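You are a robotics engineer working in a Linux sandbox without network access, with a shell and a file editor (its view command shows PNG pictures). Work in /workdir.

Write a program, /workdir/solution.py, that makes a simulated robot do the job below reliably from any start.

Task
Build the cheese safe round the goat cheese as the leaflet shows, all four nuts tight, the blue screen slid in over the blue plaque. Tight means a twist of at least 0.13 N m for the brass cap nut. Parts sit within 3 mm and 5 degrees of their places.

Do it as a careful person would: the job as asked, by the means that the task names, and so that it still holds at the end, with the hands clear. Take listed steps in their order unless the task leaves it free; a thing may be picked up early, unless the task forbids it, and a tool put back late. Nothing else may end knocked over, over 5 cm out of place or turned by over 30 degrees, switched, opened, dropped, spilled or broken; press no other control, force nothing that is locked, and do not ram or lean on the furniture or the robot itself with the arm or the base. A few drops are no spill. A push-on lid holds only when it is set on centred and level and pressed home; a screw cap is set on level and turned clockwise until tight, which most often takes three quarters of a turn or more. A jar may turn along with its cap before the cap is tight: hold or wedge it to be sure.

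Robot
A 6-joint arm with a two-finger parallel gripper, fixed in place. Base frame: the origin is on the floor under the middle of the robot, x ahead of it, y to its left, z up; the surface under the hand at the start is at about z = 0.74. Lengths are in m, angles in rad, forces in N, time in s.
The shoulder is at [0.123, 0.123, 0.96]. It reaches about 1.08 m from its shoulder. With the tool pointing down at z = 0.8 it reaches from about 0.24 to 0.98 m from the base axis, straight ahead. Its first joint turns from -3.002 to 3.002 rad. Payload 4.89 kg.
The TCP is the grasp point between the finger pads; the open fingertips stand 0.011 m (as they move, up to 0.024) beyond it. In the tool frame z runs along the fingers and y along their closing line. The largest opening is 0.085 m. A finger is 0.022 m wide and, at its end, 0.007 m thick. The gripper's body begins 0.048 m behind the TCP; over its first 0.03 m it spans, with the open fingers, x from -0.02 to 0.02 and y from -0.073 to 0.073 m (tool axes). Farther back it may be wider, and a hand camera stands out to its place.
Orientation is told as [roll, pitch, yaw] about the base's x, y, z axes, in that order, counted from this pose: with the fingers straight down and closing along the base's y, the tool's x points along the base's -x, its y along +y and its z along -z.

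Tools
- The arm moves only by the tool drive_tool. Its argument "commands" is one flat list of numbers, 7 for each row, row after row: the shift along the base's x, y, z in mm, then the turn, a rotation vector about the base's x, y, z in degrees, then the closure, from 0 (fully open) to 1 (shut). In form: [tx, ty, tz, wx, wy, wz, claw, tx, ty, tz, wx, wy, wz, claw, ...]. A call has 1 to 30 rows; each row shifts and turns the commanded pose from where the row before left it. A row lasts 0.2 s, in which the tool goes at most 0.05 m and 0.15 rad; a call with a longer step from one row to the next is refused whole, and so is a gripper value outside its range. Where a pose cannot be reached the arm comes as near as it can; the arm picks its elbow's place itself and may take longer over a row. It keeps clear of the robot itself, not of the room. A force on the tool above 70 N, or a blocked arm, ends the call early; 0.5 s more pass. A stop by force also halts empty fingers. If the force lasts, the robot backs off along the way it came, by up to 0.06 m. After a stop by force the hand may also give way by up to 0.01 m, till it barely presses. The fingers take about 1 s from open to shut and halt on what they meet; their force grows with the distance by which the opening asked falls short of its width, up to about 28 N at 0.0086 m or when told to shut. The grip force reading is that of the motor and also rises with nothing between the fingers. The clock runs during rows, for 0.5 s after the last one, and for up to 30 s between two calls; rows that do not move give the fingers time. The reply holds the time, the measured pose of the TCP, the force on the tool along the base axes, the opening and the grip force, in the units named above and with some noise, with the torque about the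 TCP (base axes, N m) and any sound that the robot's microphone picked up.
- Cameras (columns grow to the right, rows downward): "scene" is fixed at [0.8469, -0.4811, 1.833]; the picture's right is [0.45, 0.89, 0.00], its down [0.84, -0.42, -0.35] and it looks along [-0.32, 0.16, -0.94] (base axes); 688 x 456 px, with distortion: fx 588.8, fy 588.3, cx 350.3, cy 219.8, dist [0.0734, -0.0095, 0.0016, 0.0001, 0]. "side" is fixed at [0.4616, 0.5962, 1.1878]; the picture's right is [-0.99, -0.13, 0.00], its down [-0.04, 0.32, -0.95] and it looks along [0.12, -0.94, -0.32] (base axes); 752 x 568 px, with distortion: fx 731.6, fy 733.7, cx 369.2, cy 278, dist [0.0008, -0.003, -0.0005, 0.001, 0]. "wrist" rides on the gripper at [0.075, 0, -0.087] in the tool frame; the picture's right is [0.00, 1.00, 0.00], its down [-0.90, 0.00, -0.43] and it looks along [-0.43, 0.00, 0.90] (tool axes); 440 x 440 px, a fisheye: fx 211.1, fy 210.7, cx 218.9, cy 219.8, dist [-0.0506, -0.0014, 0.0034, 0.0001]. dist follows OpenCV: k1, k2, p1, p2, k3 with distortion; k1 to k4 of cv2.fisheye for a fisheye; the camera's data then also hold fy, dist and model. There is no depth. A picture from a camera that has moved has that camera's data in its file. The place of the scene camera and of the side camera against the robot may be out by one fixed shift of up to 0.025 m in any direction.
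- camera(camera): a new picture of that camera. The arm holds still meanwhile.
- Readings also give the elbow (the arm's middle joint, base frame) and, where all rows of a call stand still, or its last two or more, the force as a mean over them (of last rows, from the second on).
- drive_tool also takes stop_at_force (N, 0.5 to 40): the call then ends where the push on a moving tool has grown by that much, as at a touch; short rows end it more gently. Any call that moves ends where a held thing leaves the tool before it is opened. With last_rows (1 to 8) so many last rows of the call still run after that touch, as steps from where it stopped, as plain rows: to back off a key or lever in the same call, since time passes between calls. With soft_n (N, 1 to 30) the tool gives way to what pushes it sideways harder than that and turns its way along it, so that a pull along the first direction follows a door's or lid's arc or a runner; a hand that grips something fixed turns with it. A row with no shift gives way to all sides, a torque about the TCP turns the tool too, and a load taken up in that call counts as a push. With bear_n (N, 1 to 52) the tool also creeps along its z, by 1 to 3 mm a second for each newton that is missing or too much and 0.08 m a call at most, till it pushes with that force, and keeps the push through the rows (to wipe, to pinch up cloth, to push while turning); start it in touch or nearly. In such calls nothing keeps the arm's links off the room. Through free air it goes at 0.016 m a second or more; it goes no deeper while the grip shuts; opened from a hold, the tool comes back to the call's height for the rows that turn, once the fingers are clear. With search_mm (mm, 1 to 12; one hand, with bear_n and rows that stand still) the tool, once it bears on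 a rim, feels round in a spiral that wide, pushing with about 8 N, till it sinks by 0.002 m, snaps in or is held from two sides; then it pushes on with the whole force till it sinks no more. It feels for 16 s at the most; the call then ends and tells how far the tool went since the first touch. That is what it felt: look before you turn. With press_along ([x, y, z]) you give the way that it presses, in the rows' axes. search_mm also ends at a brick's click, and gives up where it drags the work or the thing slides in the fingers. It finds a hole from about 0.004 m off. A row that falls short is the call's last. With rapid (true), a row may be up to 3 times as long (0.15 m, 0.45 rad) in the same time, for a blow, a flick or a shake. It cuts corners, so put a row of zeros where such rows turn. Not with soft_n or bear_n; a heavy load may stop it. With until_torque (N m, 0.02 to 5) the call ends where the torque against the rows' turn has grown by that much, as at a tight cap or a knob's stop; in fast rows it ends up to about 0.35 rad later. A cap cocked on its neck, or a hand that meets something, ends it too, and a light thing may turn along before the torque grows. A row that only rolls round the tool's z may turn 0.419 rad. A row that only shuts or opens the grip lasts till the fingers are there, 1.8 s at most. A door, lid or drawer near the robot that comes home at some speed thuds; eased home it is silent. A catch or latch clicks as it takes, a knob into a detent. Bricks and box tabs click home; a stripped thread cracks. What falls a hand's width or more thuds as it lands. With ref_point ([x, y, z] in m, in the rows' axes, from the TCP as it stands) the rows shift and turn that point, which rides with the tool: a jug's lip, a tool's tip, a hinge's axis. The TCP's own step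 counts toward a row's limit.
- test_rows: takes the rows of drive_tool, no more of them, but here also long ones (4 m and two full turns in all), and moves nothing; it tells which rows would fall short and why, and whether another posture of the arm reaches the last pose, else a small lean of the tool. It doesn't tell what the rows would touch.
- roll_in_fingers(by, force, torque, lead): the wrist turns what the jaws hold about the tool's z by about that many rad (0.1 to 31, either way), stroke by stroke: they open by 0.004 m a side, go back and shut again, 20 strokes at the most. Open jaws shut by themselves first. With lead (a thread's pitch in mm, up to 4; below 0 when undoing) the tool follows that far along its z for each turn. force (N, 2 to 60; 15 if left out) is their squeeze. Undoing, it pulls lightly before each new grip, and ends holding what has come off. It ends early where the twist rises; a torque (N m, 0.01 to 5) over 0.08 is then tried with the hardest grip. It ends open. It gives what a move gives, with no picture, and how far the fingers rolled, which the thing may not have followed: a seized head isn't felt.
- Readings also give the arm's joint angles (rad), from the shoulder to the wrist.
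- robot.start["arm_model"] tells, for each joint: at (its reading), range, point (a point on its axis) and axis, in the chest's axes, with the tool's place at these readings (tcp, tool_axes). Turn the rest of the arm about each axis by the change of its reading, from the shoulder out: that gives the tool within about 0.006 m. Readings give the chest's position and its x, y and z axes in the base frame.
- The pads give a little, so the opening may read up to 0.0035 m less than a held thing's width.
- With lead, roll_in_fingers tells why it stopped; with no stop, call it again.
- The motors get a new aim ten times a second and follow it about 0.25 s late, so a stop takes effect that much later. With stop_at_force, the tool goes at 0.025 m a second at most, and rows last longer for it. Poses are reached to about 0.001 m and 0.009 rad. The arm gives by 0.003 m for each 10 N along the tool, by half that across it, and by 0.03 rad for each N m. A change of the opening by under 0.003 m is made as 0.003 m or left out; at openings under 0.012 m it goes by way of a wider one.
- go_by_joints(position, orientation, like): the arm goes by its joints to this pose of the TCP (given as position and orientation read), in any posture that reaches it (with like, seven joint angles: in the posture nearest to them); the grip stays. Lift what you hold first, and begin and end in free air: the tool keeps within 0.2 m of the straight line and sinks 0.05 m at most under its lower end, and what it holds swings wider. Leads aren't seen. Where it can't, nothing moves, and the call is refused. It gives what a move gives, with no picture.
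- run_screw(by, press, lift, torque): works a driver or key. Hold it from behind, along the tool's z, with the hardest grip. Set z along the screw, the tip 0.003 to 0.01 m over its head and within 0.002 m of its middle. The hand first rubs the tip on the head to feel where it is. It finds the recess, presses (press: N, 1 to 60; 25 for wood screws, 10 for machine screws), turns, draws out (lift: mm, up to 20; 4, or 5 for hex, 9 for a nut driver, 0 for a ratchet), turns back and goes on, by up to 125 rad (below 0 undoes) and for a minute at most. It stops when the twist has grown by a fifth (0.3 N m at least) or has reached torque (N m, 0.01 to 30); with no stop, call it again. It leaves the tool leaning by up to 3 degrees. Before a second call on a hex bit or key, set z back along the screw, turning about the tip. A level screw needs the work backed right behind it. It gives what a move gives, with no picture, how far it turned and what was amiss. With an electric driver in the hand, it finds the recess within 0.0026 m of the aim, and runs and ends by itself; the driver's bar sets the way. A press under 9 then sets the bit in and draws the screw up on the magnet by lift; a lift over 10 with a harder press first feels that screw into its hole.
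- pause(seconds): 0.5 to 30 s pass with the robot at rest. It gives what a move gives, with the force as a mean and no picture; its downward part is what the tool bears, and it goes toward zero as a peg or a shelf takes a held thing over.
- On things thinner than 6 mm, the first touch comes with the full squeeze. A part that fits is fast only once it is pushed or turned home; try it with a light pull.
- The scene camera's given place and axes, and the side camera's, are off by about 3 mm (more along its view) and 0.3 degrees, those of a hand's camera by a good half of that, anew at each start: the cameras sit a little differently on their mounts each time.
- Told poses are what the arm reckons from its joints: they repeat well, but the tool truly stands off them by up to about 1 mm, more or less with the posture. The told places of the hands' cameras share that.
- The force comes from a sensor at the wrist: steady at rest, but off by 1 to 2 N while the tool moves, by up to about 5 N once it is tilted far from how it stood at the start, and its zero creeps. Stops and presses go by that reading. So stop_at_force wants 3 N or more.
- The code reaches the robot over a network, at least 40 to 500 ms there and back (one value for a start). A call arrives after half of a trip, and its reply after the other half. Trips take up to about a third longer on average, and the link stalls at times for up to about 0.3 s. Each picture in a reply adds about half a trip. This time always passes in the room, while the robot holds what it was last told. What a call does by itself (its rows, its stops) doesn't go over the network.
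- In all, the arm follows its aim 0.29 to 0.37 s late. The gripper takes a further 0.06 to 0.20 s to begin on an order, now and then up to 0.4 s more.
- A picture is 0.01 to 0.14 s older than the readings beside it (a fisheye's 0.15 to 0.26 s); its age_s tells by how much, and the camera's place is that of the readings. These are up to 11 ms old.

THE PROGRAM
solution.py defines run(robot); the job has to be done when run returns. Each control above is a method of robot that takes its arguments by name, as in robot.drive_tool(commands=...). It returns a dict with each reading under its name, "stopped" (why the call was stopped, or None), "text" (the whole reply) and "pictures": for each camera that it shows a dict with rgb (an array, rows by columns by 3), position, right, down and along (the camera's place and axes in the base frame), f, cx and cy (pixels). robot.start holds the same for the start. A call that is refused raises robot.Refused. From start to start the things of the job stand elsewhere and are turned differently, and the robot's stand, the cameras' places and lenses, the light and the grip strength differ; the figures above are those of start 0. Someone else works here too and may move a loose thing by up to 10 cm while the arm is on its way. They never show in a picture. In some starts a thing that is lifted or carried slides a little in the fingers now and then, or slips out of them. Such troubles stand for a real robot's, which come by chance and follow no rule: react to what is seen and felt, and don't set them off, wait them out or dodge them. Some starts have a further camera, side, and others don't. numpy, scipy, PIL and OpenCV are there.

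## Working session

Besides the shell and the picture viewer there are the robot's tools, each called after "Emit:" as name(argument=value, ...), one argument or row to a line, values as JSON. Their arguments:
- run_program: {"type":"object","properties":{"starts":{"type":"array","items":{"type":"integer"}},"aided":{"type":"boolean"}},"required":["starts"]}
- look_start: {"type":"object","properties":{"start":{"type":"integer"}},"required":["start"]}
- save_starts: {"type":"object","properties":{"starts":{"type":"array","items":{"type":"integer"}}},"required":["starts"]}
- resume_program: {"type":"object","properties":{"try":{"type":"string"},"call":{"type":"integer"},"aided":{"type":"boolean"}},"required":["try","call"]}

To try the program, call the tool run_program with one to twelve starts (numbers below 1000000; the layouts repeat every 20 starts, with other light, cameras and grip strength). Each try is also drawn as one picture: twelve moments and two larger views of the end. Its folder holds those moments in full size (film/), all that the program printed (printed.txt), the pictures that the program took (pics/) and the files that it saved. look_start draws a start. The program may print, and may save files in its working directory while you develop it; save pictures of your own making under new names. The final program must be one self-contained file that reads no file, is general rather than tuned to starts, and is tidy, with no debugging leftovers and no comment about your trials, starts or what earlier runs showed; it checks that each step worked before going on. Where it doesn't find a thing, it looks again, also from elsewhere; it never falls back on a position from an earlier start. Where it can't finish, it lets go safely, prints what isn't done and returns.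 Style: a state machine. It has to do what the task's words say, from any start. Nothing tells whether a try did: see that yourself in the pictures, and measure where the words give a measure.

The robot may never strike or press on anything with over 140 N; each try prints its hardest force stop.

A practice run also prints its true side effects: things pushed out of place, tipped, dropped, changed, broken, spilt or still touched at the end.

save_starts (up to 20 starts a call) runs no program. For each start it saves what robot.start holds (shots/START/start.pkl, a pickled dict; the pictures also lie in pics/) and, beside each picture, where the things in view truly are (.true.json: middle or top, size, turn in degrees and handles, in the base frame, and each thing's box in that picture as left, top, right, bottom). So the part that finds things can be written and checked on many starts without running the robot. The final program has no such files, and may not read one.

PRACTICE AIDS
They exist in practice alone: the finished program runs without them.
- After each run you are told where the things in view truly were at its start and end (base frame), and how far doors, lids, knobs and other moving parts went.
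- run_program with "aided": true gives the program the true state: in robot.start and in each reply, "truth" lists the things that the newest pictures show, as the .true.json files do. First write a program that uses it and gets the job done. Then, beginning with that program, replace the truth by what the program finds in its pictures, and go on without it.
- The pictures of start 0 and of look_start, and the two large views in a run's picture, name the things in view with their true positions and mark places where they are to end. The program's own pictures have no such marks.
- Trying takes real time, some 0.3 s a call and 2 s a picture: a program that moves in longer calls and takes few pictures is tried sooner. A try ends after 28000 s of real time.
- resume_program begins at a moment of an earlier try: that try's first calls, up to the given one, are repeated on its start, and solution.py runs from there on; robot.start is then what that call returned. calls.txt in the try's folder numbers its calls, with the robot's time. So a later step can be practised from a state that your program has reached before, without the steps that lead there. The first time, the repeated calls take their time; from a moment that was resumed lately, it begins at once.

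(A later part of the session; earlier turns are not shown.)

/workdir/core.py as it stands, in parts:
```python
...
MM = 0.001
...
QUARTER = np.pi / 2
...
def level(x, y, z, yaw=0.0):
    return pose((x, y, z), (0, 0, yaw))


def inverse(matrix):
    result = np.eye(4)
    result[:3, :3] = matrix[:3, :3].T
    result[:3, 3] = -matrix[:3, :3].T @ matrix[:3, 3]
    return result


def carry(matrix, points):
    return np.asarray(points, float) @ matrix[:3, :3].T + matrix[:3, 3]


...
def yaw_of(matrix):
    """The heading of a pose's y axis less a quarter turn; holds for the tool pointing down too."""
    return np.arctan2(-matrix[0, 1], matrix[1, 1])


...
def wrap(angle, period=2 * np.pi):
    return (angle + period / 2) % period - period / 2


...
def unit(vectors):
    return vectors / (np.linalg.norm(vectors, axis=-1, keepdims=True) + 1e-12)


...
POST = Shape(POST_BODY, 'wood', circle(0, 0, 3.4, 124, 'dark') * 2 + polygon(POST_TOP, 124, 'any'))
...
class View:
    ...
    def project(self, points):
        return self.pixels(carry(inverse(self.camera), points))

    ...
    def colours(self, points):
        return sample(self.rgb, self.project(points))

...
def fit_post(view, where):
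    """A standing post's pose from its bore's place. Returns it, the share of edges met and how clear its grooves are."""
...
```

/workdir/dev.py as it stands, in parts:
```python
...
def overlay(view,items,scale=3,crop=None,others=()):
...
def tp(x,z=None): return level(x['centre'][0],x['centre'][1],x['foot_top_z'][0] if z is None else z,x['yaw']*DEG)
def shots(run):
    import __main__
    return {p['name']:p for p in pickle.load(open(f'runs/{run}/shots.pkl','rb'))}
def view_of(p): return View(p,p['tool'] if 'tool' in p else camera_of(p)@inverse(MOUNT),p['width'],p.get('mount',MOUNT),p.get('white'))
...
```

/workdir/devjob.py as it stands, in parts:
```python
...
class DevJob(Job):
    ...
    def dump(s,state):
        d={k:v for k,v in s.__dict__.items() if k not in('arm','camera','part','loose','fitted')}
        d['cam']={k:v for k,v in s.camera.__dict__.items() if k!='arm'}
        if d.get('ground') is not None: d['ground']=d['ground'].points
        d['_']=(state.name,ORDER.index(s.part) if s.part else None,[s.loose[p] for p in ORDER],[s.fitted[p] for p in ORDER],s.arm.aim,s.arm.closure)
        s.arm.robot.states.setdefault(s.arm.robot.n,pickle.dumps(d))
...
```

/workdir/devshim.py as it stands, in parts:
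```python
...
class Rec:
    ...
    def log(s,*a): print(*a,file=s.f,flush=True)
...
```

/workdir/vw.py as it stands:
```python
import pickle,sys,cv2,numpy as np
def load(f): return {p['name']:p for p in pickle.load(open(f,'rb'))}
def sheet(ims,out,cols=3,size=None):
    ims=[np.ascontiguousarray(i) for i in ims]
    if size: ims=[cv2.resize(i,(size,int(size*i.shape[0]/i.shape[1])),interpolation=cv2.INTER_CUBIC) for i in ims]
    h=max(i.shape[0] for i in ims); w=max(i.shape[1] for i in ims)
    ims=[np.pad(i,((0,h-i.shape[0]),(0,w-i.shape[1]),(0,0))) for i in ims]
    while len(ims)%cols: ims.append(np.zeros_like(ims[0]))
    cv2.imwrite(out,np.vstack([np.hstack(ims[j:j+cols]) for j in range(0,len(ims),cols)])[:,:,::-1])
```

```bash
cd /workdir && sed -n 291,520p src/70_job.py; cat devjob.py devshim.py mk.sh ev.sh
```

```text
            self.ground = Solid([(x, y, self.floor + z) for x, y, _ in corners for z in (-1, 1)])
        return State.CHOOSE if self.is_oriented else State.FIND_PLAQUE

    def find_plaque(self):
        """Turns the base's frame so that the plaque lies on its -y side."""
        sides = [self.base @ level(0, 0, 0, k * QUARTER) for k in range(4)]
        possible = []
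        for side in sorted(sides, key=lambda side: side[:2, 1] @ self.base[:2, 3], reverse=True):
            place = carry(side, (0, -0.15, 0))
            twist = np.clip(wrap(swing_at(place) - yaw_of(side) - QUARTER), -2.6, 2.6)
            mark = plaque_mark(self.look_down(place, 0.225, swing_at(place) - twist), side, self.things()[1:])
            if mark is None or mark > 0.12:
                possible.append(side)
            if mark is not None and mark > 0.3:
                possible = [side]
                break
        if len(possible) != 1:
            return self.retry(State.FIND_BASE, 'its plaque is not seen')
        self.base, self.is_oriented = possible[0], True
        return State.CHOOSE

    def choose(self):
        self.part = self.next_part()
        if self.part is None:
            return State.INSPECT
        return State.LOCATE if self.loose[self.part] else self.retry(State.SURVEY, 'none is seen')

    def locate(self):
        """Looks at the next part from above, and round about in case it has been moved."""
        part, known = self.part, self.loose[self.part]
        place = known[0][:3, 3]
        view = self.look_down(place + 0.03 * heading(bearing(place)), 0.225)
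        if self.in_rack(known[0]):
            self.track_rack([view], self.rack[:3, 3], 0.12)
        expected = known.pop(0)
        if isinstance(part, FlyScreen):
            found = [part.seek(view, expected)]
        else:
            found = [expected] if self.on_safe(expected) else self.spot(part, [view], place, 0.13)
        found = [where for where in found if all(apart(where, other) > 0.015 for other in known)]
        self.where = part.refine(view, min(found, key=lambda where: apart(where, expected)), []) if found else None
        return self.retry(State.CHOOSE, 'it is not where it was') if self.where is None else State.GRASP

    def grasp(self):
        part, arm = self.part, self.arm
        plan = self.plan()
        if not plan:
            self.loose[part].append(self.where)
            return self.retry(State.SURVEY, 'the hand cannot get at it')
        where, hold, self.slot, self.seat = plan
        arm.set_opening(part.wide * MM)
        self.travel(shifted(where @ hold, UP * (part.bite + 20) * MM))
        exact = part.refine(self.look(), where, [])
        if exact is not None and part.symmetry is ROUND:
            exact = level(*exact[:3, 3], yaw_of(where))
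        if exact is None or apart(exact, where) > 5 * MM or abs(wrap(yaw_of(exact) - yaw_of(where))) > 6 * DEG:
            self.loose[part].insert(0, where)
            return self.retry(State.LOCATE, 'it has moved')
        self.where = exact
        is_down = arm.creep(exact @ hold, 6, 5 * MM)
        if is_down:
            arm.grip(part.squeeze * MM)
        if not is_down or not self.holding():
            self.let_go(part.wide)
            self.loose[part].insert(0, exact)
            return self.retry(State.LOCATE, 'the fingers missed it')
        change = inverse(self.look().tool) @ exact @ hold
        self.held = self.gripped = pose((change[0, 3], 0, change[2, 3]), (0, turn_of(change)[1], 0)) @ inverse(hold)
        return State.LIFT

    def lift(self):
        self.arm.rise(0.035, 0.012)
        if not self.check_hold(self.look()):
            return self.retry(State.PARK, 'it has slid in the fingers')
        return State.PARK if self.seat is None else State.ALIGN

    def align(self):
        """Brings the part over its seat, close above the place where it enters."""
        tool = self.tool_at(0)
        if self.part is not CHEESES or apart(tool, self.arm.aim) > 0.015:
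            self.travel(shifted(tool, UP * max(self.cruising_height() - tool[2, 3], (self.part.entry + 30) * MM)))
        is_held_well, is_seen = self.measure()
        if not is_seen:
            self.refind_safe()
            return self.retry(State.ALIGN, 'the safe has moved')
        if is_held_well:
            self.arm.move(self.tool_at(self.height()), 0.01)
            is_free = self.arm.creep(self.tool_at(self.part.entry + 5), 3.5, 3 * MM)
            if not is_free and self.height() < self.part.seated:
                return State.RELEASE
            is_held_well = is_free and self.measure()[0]
        if not is_held_well:
            return self.retry(State.PARK, 'it has slid in the fingers')
        self.aim_at(self.part.entry + 5)
        return State.SLIDE_IN if isinstance(self.part, FlyScreen) else State.INSERT

    def insert(self):
        """Lowers the part to its seat; where it catches, aims anew and feels for the way in."""
        for width in (1.5, 2, 2.5, 3):
            if self.lower():
                return State.RELEASE
            self.back_off(self.height() + 3)
            if not self.lower():
                self.arm.feel_in(width)
        return State.RELEASE if self.lower() else self.retry(State.PARK, 'it does not go in')

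    def slide_in(self):
        """Lowers a screen into its grooves. Bearing down would turn it in the fingers, so it is tried spot by spot."""
        for nudge in ((0, 0), (1.4, 0), (-1.4, 0), (0, 1.2), (0, -1.2), (2.6, 0), (-2.6, 0), None):
            if self.lower():
                if self.height() > 2:
                    self.arm.creep(self.tool_at(-2), 10, MM)
                return State.RELEASE
            if nudge is not None:
                self.back_off(max(self.height() + 3, self.part.entry + 5), nudge)
        return self.retry(State.PARK, 'it does not go in')

    def release(self):
        if self.part is NUTS:
            self.arm.grip(28 * MM)
            self.held = None
            return State.FASTEN
        self.let_go(self.part.width + 12)
        return State.VERIFY

    def fasten(self):
        """Turns the nut that sits on its stud until it is tight."""
        arm = self.arm
        place = (self.base @ self.seat @ level(0, 0, 5.5 * MM) @ NUTS.holds()[0][1])[:3, 3]
        arm.settle(tool_down(place, yaw_of(arm.aim)), np.array([0, 0, 0.015]))
        total, is_tight = 0.0, False
        while not is_tight and total < 70:
            rolled, is_tight = arm.roll(by=24, force=15, torque=TIGHT, lead=0.8)
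            total += max(rolled, 5)
        self.let_go(28)
        if not is_tight:
            return self.retry(State.SURVEY, 'it does not get tight')
        return State.VERIFY

    def seen_at(self, view):
        """The part's pose from its seat, or None if the view does not show it there."""
        part, seat = self.part, self.base @ self.seat
        spreads = (3 * MM, 3 * MM, 1e-6) if part is CHEESES else (0.7 * MM, 0.7 * MM, 4 * MM)
        fits = [fit([view], part.seen_held, seat @ level(0, 0, z * MM), (*spreads, 1e-6, 1e-6, 0.01), self.safe()[1:], (4, 3, 2))
                for z in ((0, 8, 16, 24) if isinstance(part, FlyScreen) else (0,))]
        where, share = max(fits, key=lambda pair: pair[1])
        return inverse(seat) @ where if share > 0.5 else None

    def verify(self):
        part, centre = self.part, self.base[:3, 3]
        yaw = yaw_of(self.arm.aim)
        view = self.look_down(centre + 0.03 * heading(yaw), 0.26, yaw)
        if part is not ROOFS:
            self.track_safe(view, [(part.shape, self.base @ self.seat)])
        off = self.seen_at(view)
        if part is CHEESES and off is not None and np.linalg.norm(off[:2, 3]) > 1.8 * MM:
            self.loose[part].insert(0, self.base @ self.seat @ off)
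            return self.retry(State.LOCATE, 'it is off the middle')
        self.fitted[part][self.slot] = self.seat
        if part is ROOFS and off is not None:
            self.fitted[part][self.slot] = self.seat @ level(*np.clip(off[:2, 3], -0.8 * MM, 0.8 * MM), 0)
        self.setbacks = 0
        return State.CHOOSE

    def park(self):
        """Stands the held part on the table, to be gripped anew."""
        arm, part, rest = self.arm, self.part, self.where
        if self.seat is not None and apart(arm.aim @ self.held, rest) < 0.03 and not (self.in_rack(rest) or self.on_safe(rest)):
            arm.move(shifted(rest @ inverse(self.held), UP * max((arm.aim @ self.held - rest)[2, 3], 0.01)), 0.005)
        else:
            self.travel(shifted(arm.aim, UP * max(self.cruising_height() - arm.aim[2, 3], 0)))
            self.check_hold(self.look())
            if isinstance(part, FlyScreen):
                return State.SQUARE_UP
            rest = self.parking_place(0)
            self.travel(shifted(rest @ inverse(self.held), UP * 0.04))
            self.check_hold(self.look())
            arm.move(shifted(rest @ inverse(self.held), UP * 0.03), 0.01)
        arm.creep(shifted(rest @ inverse(self.held), UP * -6 * MM), 4, 1.5 * MM)
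        self.let_go(part.wide)
        self.loose[part].insert(0, rest)
        return State.LOCATE

    def square_up(self):
        """Wipes a screen to and fro on the table, so that it turns in the fingers until it stands flat, and leaves it there."""
        arm, lane = self.arm, 0.1
        tool = self.parking_place(lane) @ inverse(self.held) @ pose((-lane / 2, 0, 0))
        self.travel(shifted(tool, UP * 0.08))
        arm.creep(shifted(tool, UP * -0.02), 4, 3 * MM)
        for stroke in (lane, -0.6 * lane):
            arm.wipe(stroke * tool[:3, 0])
        rest = arm.told @ self.held
        self.let_go(self.part.wide)
        self.loose[self.part].insert(0, level(*rest[:2, 3], self.floor, yaw_of(rest)))
        return State.LOCATE

    def recover(self):
        """Gets clear after an unforeseen stop."""
        self.arm.grip(self.part.squeeze * MM if self.held is not None else self.arm.opening)
        if self.held is not None and self.holding():
            return State.PARK
        if self.held is not None:
            under = self.arm.aim @ self.held
            self.loose[self.part].insert(0, self.where if apart(under, self.where) < 0.03 else level(*under[:2, 3], self.floor))
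        self.held = None
        self.arm.set_opening(WIDEST / 2)
        self.arm.rise(0.03)
        if self.ground is None:
            return State.FIND_BASE
        self.refind_safe()
        return State.CHOOSE

    def inspect(self):
        self.look_down(self.base[:3, 3], 0.33)
        print('The cheese safe is built.')
        return State.END

    def give_up(self):
        print('Not done: ' + ', '.join(f'{len(self.open_seats(part))} x {part.name}' for part in ORDER if self.open_seats(part)))
        if self.held is not None and self.holding():
            self.park()
        self.arm.rise(0.05)
        return State.END


def run(robot):
    Job(robot).run()
def tp(x): return level(x['centre'][0],x['centre'][1],x['foot_top_z'][0],x['yaw']*DEG)
TRUE={'post':'grooved post','cheese':'dry goat cheese','fly screen':'fly screen','roof':'slotted roof board','nut':'brass cap nut','blue screen':'blue sliding screen'}
def six(m): return 'None' if m is None else '(%.1f %.1f %.1f | %.0f %.0f %.0f)'%(*(m[:3,3]*1000),*(turn_of(m)*1000))
_fit=fit; SH=[]
def fit(*a,**k):
    r=_fit(*a,**k); SH.append(round(float(r[1]),2)); return r
class DevJob(Job):
    def step(s,state):
        R=s.arm.robot; R.tag=state.name+':'+(s.part.name if s.part else '')
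        R.log('==',R.tag,'call',R.n,'t %.0f'%s.arm.reading['time'])
        s.dump(state); s.cur=state.name
        return super().step(state)
    def retry(s,state,reason):
        s.arm.robot.log('   RETRY',s.part and s.part.name,s.cur,'->',state.name,'#%d'%s.arm.robot.n,reason)
        if 'none is seen' in str(reason):
            s.misses=getattr(s,'misses',0)+1
            if s.misses%2==0:
                s.arm.robot.log('   SKIP',s.part.name); k=s.open_seats(s.part)[0]; s.fitted[s.part][k]=s.part.seats[k]; s.setbacks=0; return State.CHOOSE
        if 'left' in str(reason):
            R=s.arm.robot; R.log('   DROP',s.part.name,'from',(s.arm.told@s.held)[:3,3]*1000-(0,0,740),'origin',s.where[:2,3]*1000,'base',s.base[:2,3]*1000,'t %.0f'%(s.arm.reading['time']-s.t0))
            R.camera(camera='scene'); R.log('   NOW',[(x['centre'],x['tilt']) for x in R.truth if x['name']==TRUE[s.part.name]])
        return super().retry(state,reason)
    def dump(s,state):
        d={k:v for k,v in s.__dict__.items() if k not in('arm','camera','part','loose','fitted')}
        d['cam']={k:v for k,v in s.camera.__dict__.items() if k!='arm'}
        if d.get('ground') is not None: d['ground']=d['ground'].points
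        d['_']=(state.name,ORDER.index(s.part) if s.part else None,[s.loose[p] for p in ORDER],[s.fitted[p] for p in ORDER],s.arm.aim,s.arm.closure)
        s.arm.robot.states.setdefault(s.arm.robot.n,pickle.dumps(d))
    def restore(s,b):
        d=pickle.loads(b); state,part,loose,fitted,s.arm.aim,s.arm.closure=d.pop('_'); s.camera.__dict__.update(d.pop('cam')); s.__dict__.update(d)
        if s.ground is not None: s.ground=Solid(s.ground)
        s.part=None if part is None else ORDER[part]; s.loose=dict(zip(ORDER,loose)); s.fitted=dict(zip(ORDER,fitted)); return State[state]
    def look(s):
        v=super().look(); R=s.arm.robot
        R.shots[-1].update(tool=v.tool,mount=s.camera.mount,white=s.camera.white,gripped=s.gripped,base=s.base,held=s.held,where=s.where,seat=s.seat,aim=s.arm.aim,part=s.part and s.part.name,floor=s.floor,fitted=[dict(s.fitted[p]) for p in ORDER],loose=[list(s.loose[p]) for p in ORDER],rack=s.rack,leaflet=s.leaflet)
        if s.held is not None:
            c=carry(v.tool@s.held,s.part.shape.middle); x=s.true_part(c)
            if x is not None and isinstance(s.part,FlyScreen):
                e=v.tool[:3,:3].T@(x['centre']-c)*1000
                if np.abs(e).max()>2.5: R.log('   SCREEN OFF #%d'%R.n,e,x['tilt'])
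        return v
    def true_part(s,near):
        c=[x for x in s.arm.robot.truth if x['name']==TRUE[s.part.name]]
        return min(c,key=lambda x:np.linalg.norm(np.subtract(x['centre'],near))) if c else None
    def check_hold(s,v):
        R=s.arm.robot; g=s.held; r=super().check_hold(v)
        c=carry(v.tool@s.held,s.part.shape.middle); x=s.true_part(c); s.te=None if x is None else (v.tool[:3,:3].T@(x['centre']-c)*1000,x['tilt'])
        ch=s.held@inverse(g); sl=np.linalg.norm(ch[:3,3])>0.002 or np.linalg.norm(turn_of(ch))>0.015
        if sl or (x is not None and np.abs(s.te[0]).max()>2.5 and not isinstance(s.part,FlyScreen)): R.log('   SLID' if sl else '   MISS',s.part.name,s.cur,'#%d'%R.n,six(ch),r,'true-est',s.te)
        return r
    def track_safe(s,v,others=()):
        b0=s.base; r=super().track_safe(v,others); R=s.arm.robot
        x=[x for x in R.truth if x['name']=='cheese safe base']
        R.log('   track #%d'%R.n,SH[-1],(inverse(b0)@s.base)[:3,3]*1000,'true-est',(np.array(x[0]['centre'][:2])-s.base[:2,3])*1000 if x else None)
        return r
    def lower(s):
        r=super().lower(); s.arm.robot.log('   lower',s.part.name,'%.1f'%s.height()); return r
    def seen_at(s,v):
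        part,seat=s.part,s.seat; SH.clear(); r=super().seen_at(v); x=s.true_part(carry(s.base@seat,part.shape.middle))
        s.arm.robot.log('   seen',part.name,'#%d'%s.arm.robot.n,SH,six(r),'true',x and (carry(inverse(s.base@seat),x['centre'])-part.shape.middle)*1000); return r
    def lift(s):
        s.t0=s.arm.reading['time']; return super().lift()
    def survey(s):
        r=super().survey(); s.arm.robot.log('   stock',[len(s.loose[p]) for p in ORDER],s.leaflet is not None); return r
    def plan(s):
        r=super().plan()
        if r and (r[2] is None or abs(r[1][0,3])>0.001): s.arm.robot.log('   plan',s.part.name,'hold x %.0f lean %.0f'%(r[1][0,3]*1000,np.degrees(lean_of(r[1])[1])),r[2])
        return r
def run(robot):
    R=Rec(robot); R.states={}
    job=DevJob(R); state=State.FIND_BASE
    if RESUME:
        R.n=RESUME[1]; state=job.restore(pickle.load(open('/workdir/runs/%s/states.pkl'%RESUME[0],'rb'))[R.n])
    try:
        while state is not State.END: state=job.step(state)
    finally:
        R.save(); pickle.dump(R.states,open('states.pkl','wb'))


# ================================================================ DEV
import pickle, time
np.set_printoptions(suppress=True, linewidth=200, precision=2)
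class Rec:
    def __init__(s, robot):
        s.r=robot; s.start=robot.start; s.Refused=robot.Refused; s.shots=[]; s.n=0; s.last=robot.start; s.truth=list(robot.start.get('truth',[])); s.tag=''
        s.f=open('log.txt','w')
    def log(s,*a): print(*a,file=s.f,flush=True)
    def __getattr__(s,name):
        def call(**kw):
            s.n+=1
            r=getattr(s.r,name)(**kw)
            if name=='camera':
                p=dict(r['pictures'][kw['camera']]); p['name']='%d'%s.n; p['tag']=s.tag; p['read']={k:v for k,v in r.items() if k!='pictures'}; p['width']=s.last['gripper_width']; p['last']={k:v for k,v in s.last.items() if k!='pictures'}
                s.shots.append(p)
                if 'truth' in r: s.truth=r['truth']
            elif name!='test_rows':
                s.last=r
                c=kw.get('commands'); o={k:v for k,v in kw.items() if k!='commands'}
                extra=' | '.join(l for l in r['text'].split('\n') if not l.startswith(('time','position','orientation','force:','ft_torque','gripper_','joint','elbow','chest','truth','mean force')))
                extra=extra.replace("the force on the tool changed by as much as was asked; the commanded pose now lies on the row's line, as far along as the tool got",'touch')
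                s.log('  #%d'%s.n,name[:5],len(c)//7 if c else '',*o.values(),'z %.1f'%(r['position'][2]*1000),'F',r.get('mean force',r['force']),'w %.1f'%(r['gripper_width']*1000),r['gripper_force'],extra[:500])
            return r
        return call
    def save(s): pickle.dump(s.shots,open('shots.pkl','wb'))
def tp(x): return level(x['centre'][0],x['centre'][1],x['foot_top_z'][0],x['yaw']*DEG)
#!/bin/bash
cd /workdir; ./build.sh; (cat core.py devshim.py; echo "RESUME=${1:-None}"; cat devjob.py $2) > solution.py; python3 -m py_compile solution.py
#!/bin/bash
for d in "$@"; do echo "#### $d"; grep -E '^   (RETRY|SLID|MISS|DROP|NOW|SKIP|SCREEN|plan|stock|NOTE)|heard|Traceback|Error' runs/$d/log.txt | sed 's/array//; s/true-est/te/; s/ \+/ /g; s/the commanded.*//' | awk '{k=$1 $2 $3 $4; if(k==p && ($1=="RETRY"||$1=="SCREEN")) n++; else n=0; p=k; if(n<2) print}' | cut -c1-${W:-150}; done
```

```bash
cd /workdir && grep -H -A1 -E '^   DROP' runs/*/log.txt | sed 's/ \+/ /g; s/runs\///; s/\/log.txt//' | cut -c1-230; ls runs | tr '\n' ' '; cat s1.py; cat dev.py; cat ed.py
```

```text
020_start4: DROP nut from [ 469.37 -516.82 195.82] origin [ 478.47 -523.97] base [ 431.53 -356.66] t 6
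020_start4- NOW [([0.428, -0.244, 0.898], 0), ([0.419, -0.566, 0.749], 90), ([0.544, -0.355, 0.898], 0), ([0.318, -0.36, 0.898], 0)]
002_start0 003_start0 004_start0 004_start1 004_start2 004_start3 004_start4 004_start5 004_start6 004_start7 004_start8 004_start9 005_start0 006_start0 007_start0 007_start1 008_start0 008_start1 008_start2 008_start3 009_start1 009_start2 010_start2 011_start1 012_start2 013_start2 014_start2 015_start3 015_start4 015_start5 016_start2 017_start2 018_start5 019_start0 019_start1 019_start3 019_start4 020_start10 020_start11 020_start4 020_start5 020_start6 020_start7 020_start8 020_start9 021_start4 from dev import *
import sys
S=pickle.load(open(sys.argv[1]+'/shots.pkl','rb'))
if len(sys.argv)==2: print(' '.join(p['name']+':'+p['tag'].replace(' ','_')[-14:] for p in S)); sys.exit()
S={p['name']:p for p in S}
ims=[]
for a in sys.argv[3:]:
    n,*c=a.split(':'); im=S[n]['rgb']
    if c: x0,y0,x1,y1=map(int,c[0].split(',')); im=im[y0:y1,x0:x1]
    ims.append(im)
cols=int(sys.argv[2]); sheet(ims,'v/a.png',cols,1320//cols)
import pickle,cv2,numpy as np,time
from core import *
from vw import load,sheet
def overlay(view,items,scale=3,crop=None,others=()):
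    im=np.clip(view.rgb*190,0,255).astype(np.uint8)
    im=cv2.resize(im,None,fx=scale,fy=scale,interpolation=cv2.INTER_CUBIC)
    allp=[]
    for shape,where in items:
        e=Edges(view,shape,where,others)
        if not len(e.points): continue
        px,n=e.lay(inverse(view.camera)@where); allp.append(px)
        for p in px: cv2.circle(im,tuple(np.round((p+0.5)*scale-0.5).astype(int).tolist()),1,(0,255,0),-1)
    if crop and allp:
        p=np.vstack(allp); lo=np.maximum((p.min(0)-crop)*scale,0).astype(int); hi=((p.max(0)+crop)*scale).astype(int)
        im=im[lo[1]:hi[1],lo[0]:hi[0]]
    return im
def things(S):
    seen=[]
    for p in S.values():
        for x in p['read'].get('truth',[]):
            if not any(x['name']==y['name'] and np.linalg.norm(np.subtract(x['centre'],y['centre']))<0.003 for y in seen): seen.append(x)
    return seen
def tp(x,z=None): return level(x['centre'][0],x['centre'][1],x['foot_top_z'][0] if z is None else z,x['yaw']*DEG)
def shots(run):
    import __main__
    return {p['name']:p for p in pickle.load(open(f'runs/{run}/shots.pkl','rb'))}
def view_of(p): return View(p,p['tool'] if 'tool' in p else camera_of(p)@inverse(MOUNT),p['width'],p.get('mount',MOUNT),p.get('white'))
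def six(m): return '(%.1f %.1f %.1f | %.1f %.1f %.1f)'%(*(m[:3,3]*1000),*(turn_of(m)*1000))
np.set_printoptions(suppress=True,linewidth=200,precision=2)
def sub(p,*pairs):
    s=open(p).read()
    for a,b in pairs:
        assert s.count(a)==1,(p,a,s.count(a))
        s=s.replace(a,b)
    open(p,'w').write(s)
def cut(p,a,b,new):
    s=open(p).read(); i=s.index(a); j=s.index(b,i); open(p,'w').write(s[:i]+new+s[j:])
```

View /workdir/start0/pics/000_scene.png

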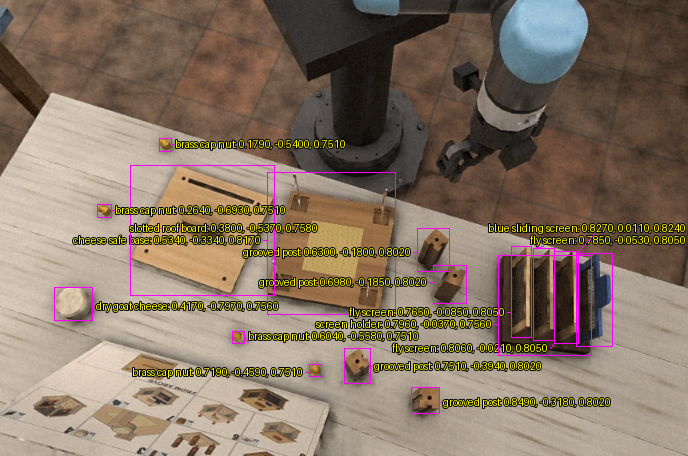

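```bash
cd /workdir && grep -B6 -A8 -E '^   DROP' runs/020_start4/log.txt | cut -c1-330; echo; grep -h -E 'left the|slipped|leaves|70 N|heard' runs/019*/log.txt runs/020_start4/log.txt runs/01[5-8]*/log.txt | grep -v 'stops so far: 1, the hardest at 70 N$' | grep -v 'touch' | cut -c1-330 | head -20; python3 s1.py runs/020_start5 | tr ' ' '\n' | tail -30 | tr '\n' ' '
```

```text
  #416 drive 3 z 767.3 F [0.33, -0.95, 0.01] w 18.1 42.7 stops so far: 1, the hardest at 70 N
== LIFT:nut call 417 t 1411
  #418 drive 7 z 802.1 F [0.2, -0.7, -0.7] w 18.1 42.5 stops so far: 1, the hardest at 70 N
== ALIGN:nut call 419 t 1413
  #420 drive 30 z 964.1 F [1.5, -0.1, 0.5] w 0.0 32.5 heard: thud | stops so far: 1, the hardest at 70 N | stopped in row 12: the held thing left the tool; the commanded pose is now the measured one
   RETRY nut ALIGN -> RECOVER #420 stopped in row 12: the held thing left the tool; the commanded pose is now the measured one
   DROP nut from [ 469.37 -516.82  195.82] origin [ 478.47 -523.97] base [ 431.53 -356.66] t 6
   NOW [([0.428, -0.244, 0.898], 0), ([0.419, -0.566, 0.749], 90), ([0.544, -0.355, 0.898], 0), ([0.318, -0.36, 0.898], 0)]
== RECOVER:nut call 421 t 1416
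  #422 drive 3 z 964.1 F [1.45, 0.0, 0.44] w 0.0 32.1 stops so far: 1, the hardest at 70 N
  #423 drive 7 z 993.8 F [0.9, -0.3, 0.1] w 43.3 0.1 stops so far: 1, the hardest at 70 N
  #424 drive 25 z 1057.7 F [0.7, -0.7, 0.2] w 43.3 0.1 stops so far: 1, the hardest at 70 N
   track #425 0.85 [-0.32 -0.2  -0.07] true-est [-0.45  0.03]
== CHOOSE:nut call 425 t 1426
== LOCATE:nut call 425 t 1426

  #163 drive 16 z 891.7 F [0.6, -0.3, 0.7] w 49.7 0.2 heard: thud | stopped in row 12: the held thing left the tool; the commanded pose is now the measured one
   RETRY cheese PARK -> RECOVER #163 stopped in row 12: the held thing left the tool; the commanded pose is now the measured one
  #66 drive 7 z 890.7 F [-0.2, -0.4, 0.1] w 0.0 24.0 stopped in row 7: the held thing left the tool; the commanded pose is now the measured one
   RETRY post LIFT -> RECOVER #66 stopped in row 7: the held thing left the tool; the commanded pose is now the measured one
  #223 drive 16 z 828.2 F [0.1, -0.4, 0.6] w 49.2 0.0 heard: thud | stopped in row 14: the held thing left the tool; the commanded pose is now the measured one
   RETRY cheese PARK -> RECOVER #223 stopped in row 14: the held thing left the tool; the commanded pose is now the measured one
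  #177 drive 7 z 897.1 F [-0.3, 0.1, -0.1] w 0.0 34.7 stopped in row 7: the held thing left the tool; the commanded pose is now the measured one
   RETRY fly screen LIFT -> RECOVER #177 stopped in row 7: the held thing left the tool; the commanded pose is now the measured one
  #80 drive 7 z 886.4 F [0.1, -0.5, -0.1] w 31.1 0.1 stops so far: 1, the hardest at 70 N | stopped in row 7: the force on the tool passed its limit at 70 N (the readings are from after the stop); the commanded pose is now the measured one
   RETRY post LIFT -> RECOVER #80 stopped in row 7: the force on the tool passed its limit at 70 N (the readings are from after the stop); the commanded pose is now the measured one
  #350 roll_  24 15 0.22 0.8 z 918.8 F [0.14, -0.02, 0.3] w 28.1 0.1 stops so far: 1, the hardest at 70 N | fingers rolled: 18.326 | strokes: 7
  #351 roll_  24 15 0.22 0.8 z 917.8 F [0.25, 0.29, 1.12] w 28.1 0.0 stops so far: 1, the hardest at 70 N | fingers rolled: 15.708 | strokes: 6
  #352 roll_  24 15 0.22 0.8 z 917.7 F [0.08, 0.48, -0.21] w 28.5 0.0 stops so far: 1, the hardest at 70 N | fingers rolled: 5.411 | strokes: 4 | stopped: the twist at the wrist rose to the torque asked for
  #376 roll_  24 15 0.22 0.8 z 917.5 F [-0.16, -0.78, 0.6] w 28.5 0.1 stops so far: 1, the hardest at 70 N | fingers rolled: 18.151 | strokes: 7
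  #377 roll_  24 15 0.22 0.8 z 915.9 F [0.16, 0.09, 0.21] w 28.1 0.0 stops so far: 1, the hardest at 70 N | fingers rolled: 15.708 | strokes: 6
  #378 roll_  24 15 0.22 0.8 z 915.3 F [-0.06, -0.69, -0.14] w 28.1 0.0 stops so far: 1, the hardest at 70 N | fingers rolled: 6.65 | strokes: 5 | stopped: the twist at the wrist rose to the torque asked for
  #403 roll_  24 15 0.22 0.8 z 916.9 F [0.21, -0.16, 0.08] w 28.5 0.1 stops so far: 1, the hardest at 70 N | fingers rolled: 18.5 | strokes: 7
  #404 roll_  24 15 0.22 0.8 z 915.8 F [0.52, -0.17, 0.04] w 28.5 0.1 stops so far: 1, the hardest at 70 N | fingers rolled: 15.708 | strokes: 6
  #405 roll_  24 15 0.22 0.8 z 916.1 F [0.31, -1.08, -0.02] w 28.1 0.0 stops so far: 1, the hardest at 70 N | fingers rolled: 3.491 | strokes: 4 | stopped: the twist at the wrist rose to the torque asked for
  #420 drive 30 z 964.1 F [1.5, -0.1, 0.5] w 0.0 32.5 heard: thud | stops so far: 1, the hardest at 70 N | stopped in row 12: the held thing left the tool; the commanded pose is now the measured one
248:GRASP:nut 250:LIFT:nut 252:ALIGN:nut 255:ALIGN:nut 257:PARK:nut 259:PARK:nut 265:LOCATE:nut 267:GRASP:nut 269:LOCATE:nut 271:GRASP:nut 273:LOCATE:nut 275:GRASP:nut 277:LOCATE:nut 279:GRASP:nut 281:LOCATE:nut 283:GRASP:nut 285:LOCATE:nut 287:GRASP:nut 289:LOCATE:nut 291:GRASP:nut 293:LOCATE:nut 295:GRASP:nut 297:LOCATE:nut 299:GRASP:nut 301:LOCATE:nut 303:GRASP:nut 305:LOCATE:nut 307:GRASP:nut 309:LOCATE:nut 311:GRASP:nut 
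```

```bash
cd /workdir && cat > l1.py <<'E'
from dev import *
ims=[]
for run in ['020_start4','020_start5','020_start7','020_start9','020_start10','020_start11']:
    S=shots(run); got={}
    for n,p in S.items():
        if not p['tag'].endswith('nut') or p['tag'].split(':')[0] not in('LOCATE','GRASP'): continue
        for x in p['read'].get('truth',[]):
            if x['name']=='brass cap nut' and x['tilt']>20 and p['tag'][:5] not in got:
                v=view_of(p); c=v.project(np.array([x['centre']]))[0].astype(int); got[p['tag'][:5]]=1
                print(run,n,p['tag'],x['centre'],x['tilt'],x['yaw'],c)
                ims.append(np.ascontiguousarray(p['rgb'][max(c[1]-35,0):c[1]+35,max(c[0]-35,0):c[0]+35]))
    for n,p in S.items():
        if p['tag']=='GRASP:nut':
            v=view_of(p); c=v.project(p['where'][None,:3,3]+(0,0,.01))[0].astype(int); ims.append(np.ascontiguousarray(p['rgb'][max(c[1]-35,0):c[1]+35,max(c[0]-35,0):c[0]+35])); break
sheet(ims,'v/a.png',6,210)
E
python3 l1.py
```

```text
020_start4 427 LOCATE:nut [0.419, -0.567, 0.749] 90 -32.0 [168 153]
020_start4 429 GRASP:nut [0.419, -0.567, 0.749] 90 -32.0 [218 230]
020_start5 265 LOCATE:nut [0.307, -0.463, 0.749] 90 89.0 [195 140]
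020_start5 267 GRASP:nut [0.307, -0.463, 0.749] 90 89.0 [217 230]
020_start7 289 LOCATE:nut [0.598, -0.295, 0.749] 90 140.0 [244 161]
020_start7 291 GRASP:nut [0.598, -0.295, 0.749] 90 140.0 [217 230]
020_start9 344 LOCATE:nut [0.302, -0.409, 0.749] 90 57.0 [213 131]
020_start9 346 GRASP:nut [0.302, -0.409, 0.749] 90 57.0 [216 227]
020_start10 369 LOCATE:nut [0.4, -0.026, 0.749] 90 -53.0 [202 137]
020_start10 371 GRASP:nut [0.4, -0.026, 0.749] 90 -53.0 [219 238]
020_start11 296 LOCATE:nut [0.325, -0.431, 0.749] 90 117.0 [195 146]
020_start11 298 GRASP:nut [0.325, -0.431, 0.749] 90 117.0 [218 229]
```

View /workdir/v/a.png

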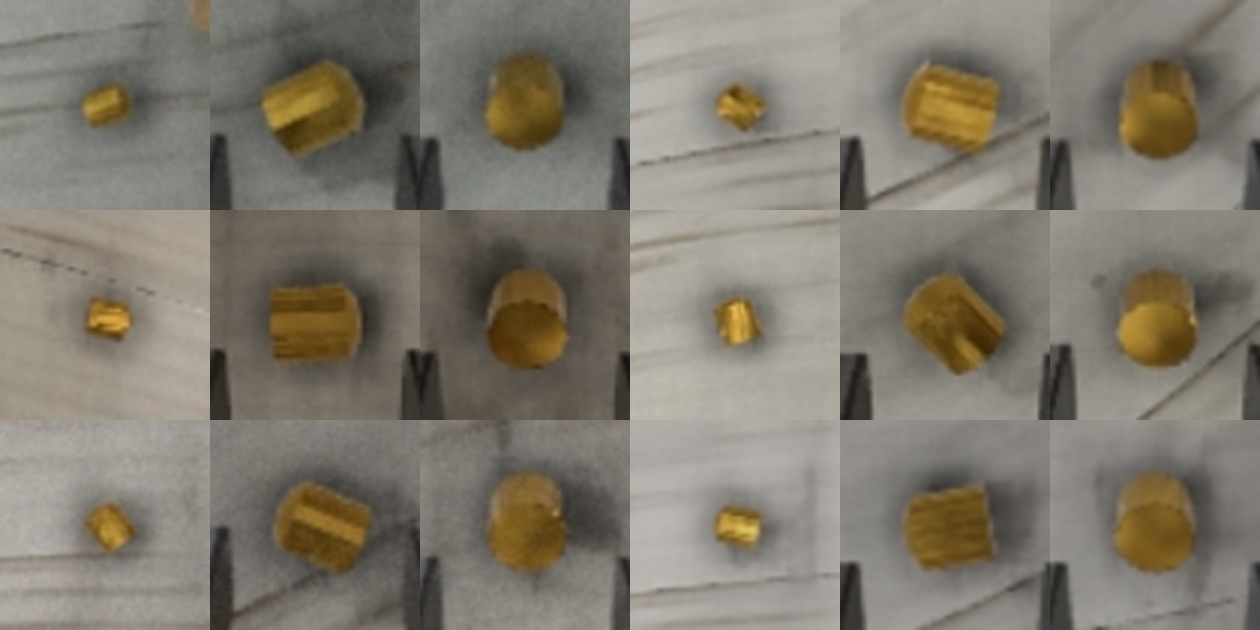

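```bash
cd /workdir && for k in nut roof 'blue screen'; do grep -h "^   seen $k" runs/020*/log.txt | sed 's/ \+/ /g; s/ seen //' | cut -c1-110 | head -14; done; grep -h RETRY runs/020_start8/log.txt | head -4; cat > l2.py <<'E'
from dev import *
S=shots('020_start8'); ims=[]
for n,p in S.items():
    if 44<int(n)<58:
        v=view_of(p); w=p.get('where')
        t=[x for x in p['read']['truth'] if x['name']=='grooved post']
        print(n,p['tag'],None if w is None else (w[:2,3]*1000,np.degrees(yaw_of(w))),[(x['centre'][:2],x['yaw']) for x in t if w is not None and np.linalg.norm(x['centre'][:2]-w[:2,3])<0.05])
        if p['tag']=='GRASP:post':
            r=fit_post(v,w); print('   ',r[0][:2,3]*1000,np.degrees(yaw_of(r[0])),r[1:]); ims.append(overlay(v,[(POST,r[0])],2)[300:700,240:640])
sheet(ims,'v/a.png',3,400)
E
python3 l2.py
```

```text
nut #297 [0.8] (-0.1 -0.0 -1.0 | 0 -0 -0) true [-1.48 -0.42 1.15]
nut #323 [0.76] (-0.0 0.0 -0.8 | 0 0 -0) true [-0.45 0.26 1.13]
nut #348 [0.0] None true [-0.33 -0.18 1.12]
nut #275 [0.0] None true [ 0.86 0.74 -0.22]
nut #356 [0.88] (-0.3 -0.0 0.3 | 0 -0 -0) true [-0.44 -0.21 1.45]
nut #382 [1.0] (-0.2 -0.1 1.0 | 0 -0 -0) true [-0.18 -0.18 1.34]
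nut #409 [0.69] (0.1 -0.1 0.1 | 0 0 -0) true [ 0.42 -1.37 1.8 ]
nut #273 [1.0] (0.1 0.2 1.4 | -0 0 -0) true [ 1.35 -0.47 0.39]
nut #299 [0.47] None true [ 1.5 -0.71 0.54]
nut #396 [1.0] (0.7 0.3 -0.9 | -0 0 0) true [ 0.64 -0.26 0.33]
nut #266 [0.93] (0.1 -0.0 0.6 | 0 0 0) true [-0.09 0.15 0.29]
nut #289 [0.93] (-0.0 -0.1 1.1 | 0 -0 -0) true [0.19 0.82 0.18]
nut #314 [0.83] (0.0 -0.2 -1.4 | 0 0 0) true [-0.26 1.62 0.38]
nut #339 [0.83] (-0.2 0.0 1.0 | -0 -0 0) true [-0.71 1.23 0.18]
roof #272 [0.9] (0.1 -0.1 1.9 | 0 0 -4) true [-0.12 -0.55 1.61]
roof #251 [0.82] (-0.2 0.5 2.3 | 0 0 -4) true [-0.89 0.89 0.67]
roof #330 [0.9] (0.3 -1.4 1.7 | -0 -0 1) true [-0.34 -1.98 3. ]
roof #241 [0.87] (-0.2 0.1 1.9 | -0 0 1) true [-0.17 0.43 1.26]
roof #246 [0.89] (0.5 -0.6 2.0 | -0 -0 2) true [-1.1 -0.14 1.09]
roof #238 [0.87] (-0.1 0.5 1.8 | 0 0 -1) true [-0.07 0.12 0.8 ]
roof #260 [0.88] (-0.1 -1.1 2.0 | -0 0 1) true [-0.84 -0.82 0.97]
roof #247 [0.89] (0.1 0.2 1.8 | 0 -0 -2) true [-0.36 0.11 1.97]
blue screen #442 [0.84, 0.84, 0.47, 0.4] (0.1 0.0 -1.2 | -0 0 1) true [ 0.29 0.35 -1.02]
blue screen #385 [0.84, 0.84, 0.4, 0.39] (-0.0 0.0 -0.9 | -0 -0 -1) true [ 0.8 0.53 -1.41]
   RETRY post GRASP -> LOCATE #49 it has moved
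   RETRY post GRASP -> LOCATE #53 it has moved
   RETRY fly screen LOCATE -> CHOOSE #189 it is not where it was
   RETRY fly screen CHOOSE -> SURVEY #214 none is seen
45 VERIFY:post (array([612.05, 182.65]), np.float64(40.240153230282175)) []
47 LOCATE:post (array([612.05, 182.65]), np.float64(40.240153230282175)) []
49 GRASP:post (array([456.87, 492.23]), np.float64(-129.80440899846113)) [([0.456, 0.493], -129.0)]
    [456.91 492.79] -39.43753206134163 (np.float64(0.8983957219251337), np.float32(0.17797899))
51 LOCATE:post (array([456.87, 492.23]), np.float64(-129.80440899846113)) [([0.456, 0.493], -129.0)]
53 GRASP:post (array([457.03, 492.57]), np.float64(-129.59137357034092)) [([0.456, 0.493], -129.0)]
    [456.89 492.65] -39.526644385586394 (np.float64(0.8983957219251337), np.float32(0.182171))
55 LOCATE:post (array([457.03, 492.57]), np.float64(-129.59137357034092)) [([0.456, 0.493], -129.0)]
57 GRASP:post (array([456.84, 492.42]), np.float64(-129.50660735891194)) [([0.456, 0.493], -129.0)]
    [456.93 492.57] -129.0370435211705 (np.float64(0.9623655913978495), np.float32(0.1016525))
```

View /workdir/v/a.png

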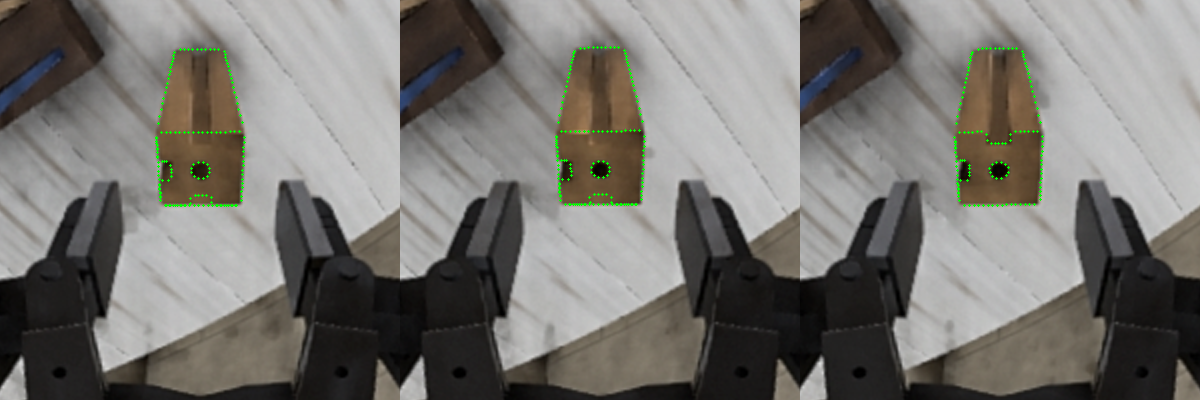

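```bash
cd /workdir && cat > g1.py <<'E'
from dev import *
import glob,os
def contrast(view,side,groove,beside):
    g,b=(np.log(view.colours(carry(side,np.array(p)*MM))+0.05) for p in (groove,beside))
    return np.linalg.norm(g-b.mean(axis=0),axis=1).mean()
rows=[]
for run in sorted(glob.glob('runs/020*')+glob.glob('runs/019*')+glob.glob('runs/015*')):
    if not os.path.exists(run+'/shots.pkl'): continue
    S=shots(run[5:])
    for n,p in S.items():
        if p['tag'] not in('LOCATE:post','GRASP:post') or 'tool' not in p or p['width']<0.04: continue
        v=view_of(p)
        t=[x for x in p['read'].get('truth',[]) if x['name']=='grooved post' and x['tilt']<3 and x['foot_top_z'][0]<0.745 and np.linalg.norm(x['centre'][:2]-v.tool[:2,3])<(0.1 if p['tag'][0]=='L' else 0.03)]
        for x in t:
            w0=tp(x,p['floor']); w,sh,cl=fit_post(v,w0)
            w=w@level(0,0,0,QUARTER*round(wrap(yaw_of(w0)-yaw_of(w))/QUARTER))
            top=[];face=[];ang=[]
            for k in range(4):
                side=w@level(0,0,0,k*QUARTER)
                top.append(contrast(v,side,[(x,y,124) for x in (12,13.5) for y in (-2,0,2)],[(12.5,-8.5,124),(12.5,8.5,124),(8,0,124)]))
                face.append(np.mean([contrast(v,side,[(15,y,z) for y in (-2.5,0,2.5)],[(15,-9,z),(15,9,z)]) for z in range(60,115,6)]))
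                ang.append(unit(carry(inverse(side),v.eye)-(0.015,0,0.09))[0])
            rows.append((run[5:],n,p['tag'][0],top,face,ang))
pickle.dump(rows,open('g1.pkl','wb'))
for tag in 'LG':
    R=[r for r in rows if r[2]==tag]; top,face,ang=(np.array([r[i] for r in R]) for i in (3,4,5)); g=np.array([1,1,0,0],bool)
    print(tag,len(R))
    for lo,hi in((-1,-.2),(-.2,0),(0,.1),(.1,.2),(.2,.3),(.3,1)):
        m=(ang>lo)&(ang<=hi)
        f=lambda a: np.percentile(a,(0,10,50,90,100)) if len(a) else ''
        print(' ',lo,hi,m.sum(),'top g',f(top[m&g]),'n',f(top[m&~g]),*(('face g',f(face[m&g]),'n',f(face[m&~g])) if lo>=0 else ()))
E
python3 g1.py
```

```text
L 60
  -1 -0.2 68 top g [0.3  0.46 0.71 0.88 1.13] n [0.04 0.06 0.11 0.13 0.27]
  -0.2 0 72 top g [0.24 0.48 0.74 1.36 2.36] n [0.03 0.06 0.08 0.15 0.17]
  0 0.1 52 top g [0.54 0.69 1.15 1.73 2.27] n [0.04 0.04 0.06 0.1  0.12] face g [0.13 0.23 0.65 1.16 1.27] n [0.06 0.08 0.12 0.25 0.45]
  0.1 0.2 39 top g [0.21 0.3  0.59 1.35 2.93] n [0.03 0.04 0.08 0.11 0.13] face g [0.32 0.35 0.57 0.85 1.43] n [0.02 0.03 0.07 0.14 0.21]
  0.2 0.3 4 top g [0.51 0.56 0.76 0.96 1.01] n [0.08 0.08 0.09 0.1  0.11] face g [0.83 0.84 0.88 0.93 0.94] n [0.07 0.08 0.08 0.09 0.09]
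  0.3 1 5 top g [0.91 0.92 0.96 1.61 1.77] n [0.06 0.06 0.06 0.06 0.06] face g [0.56 0.59 0.7  0.83 0.86] n [0.05 0.06 0.07 0.08 0.08]
G 51
  -1 -0.2 51 top g [0.12 0.83 1.25 1.57 1.8 ] n [0.05 0.07 0.12 0.23 0.28]
  -0.2 0 102 top g [0.31 0.76 1.34 1.97 2.43] n [0.04 0.05 0.09 0.17 0.3 ]
  0 0.1 0 top g  n  face g  n 
  0.1 0.2 0 top g  n  face g  n 
  0.2 0.3 1 top g  n [0.06 0.06 0.06 0.06 0.06] face g  n [0.04 0.04 0.04 0.04 0.04]
  0.3 1 50 top g [0.07 0.38 0.81 1.57 2.06] n [0.03 0.04 0.07 0.18 0.31] face g [0.38 0.47 0.68 0.95 1.52] n [0.03 0.04 0.05 0.09 0.11]
```

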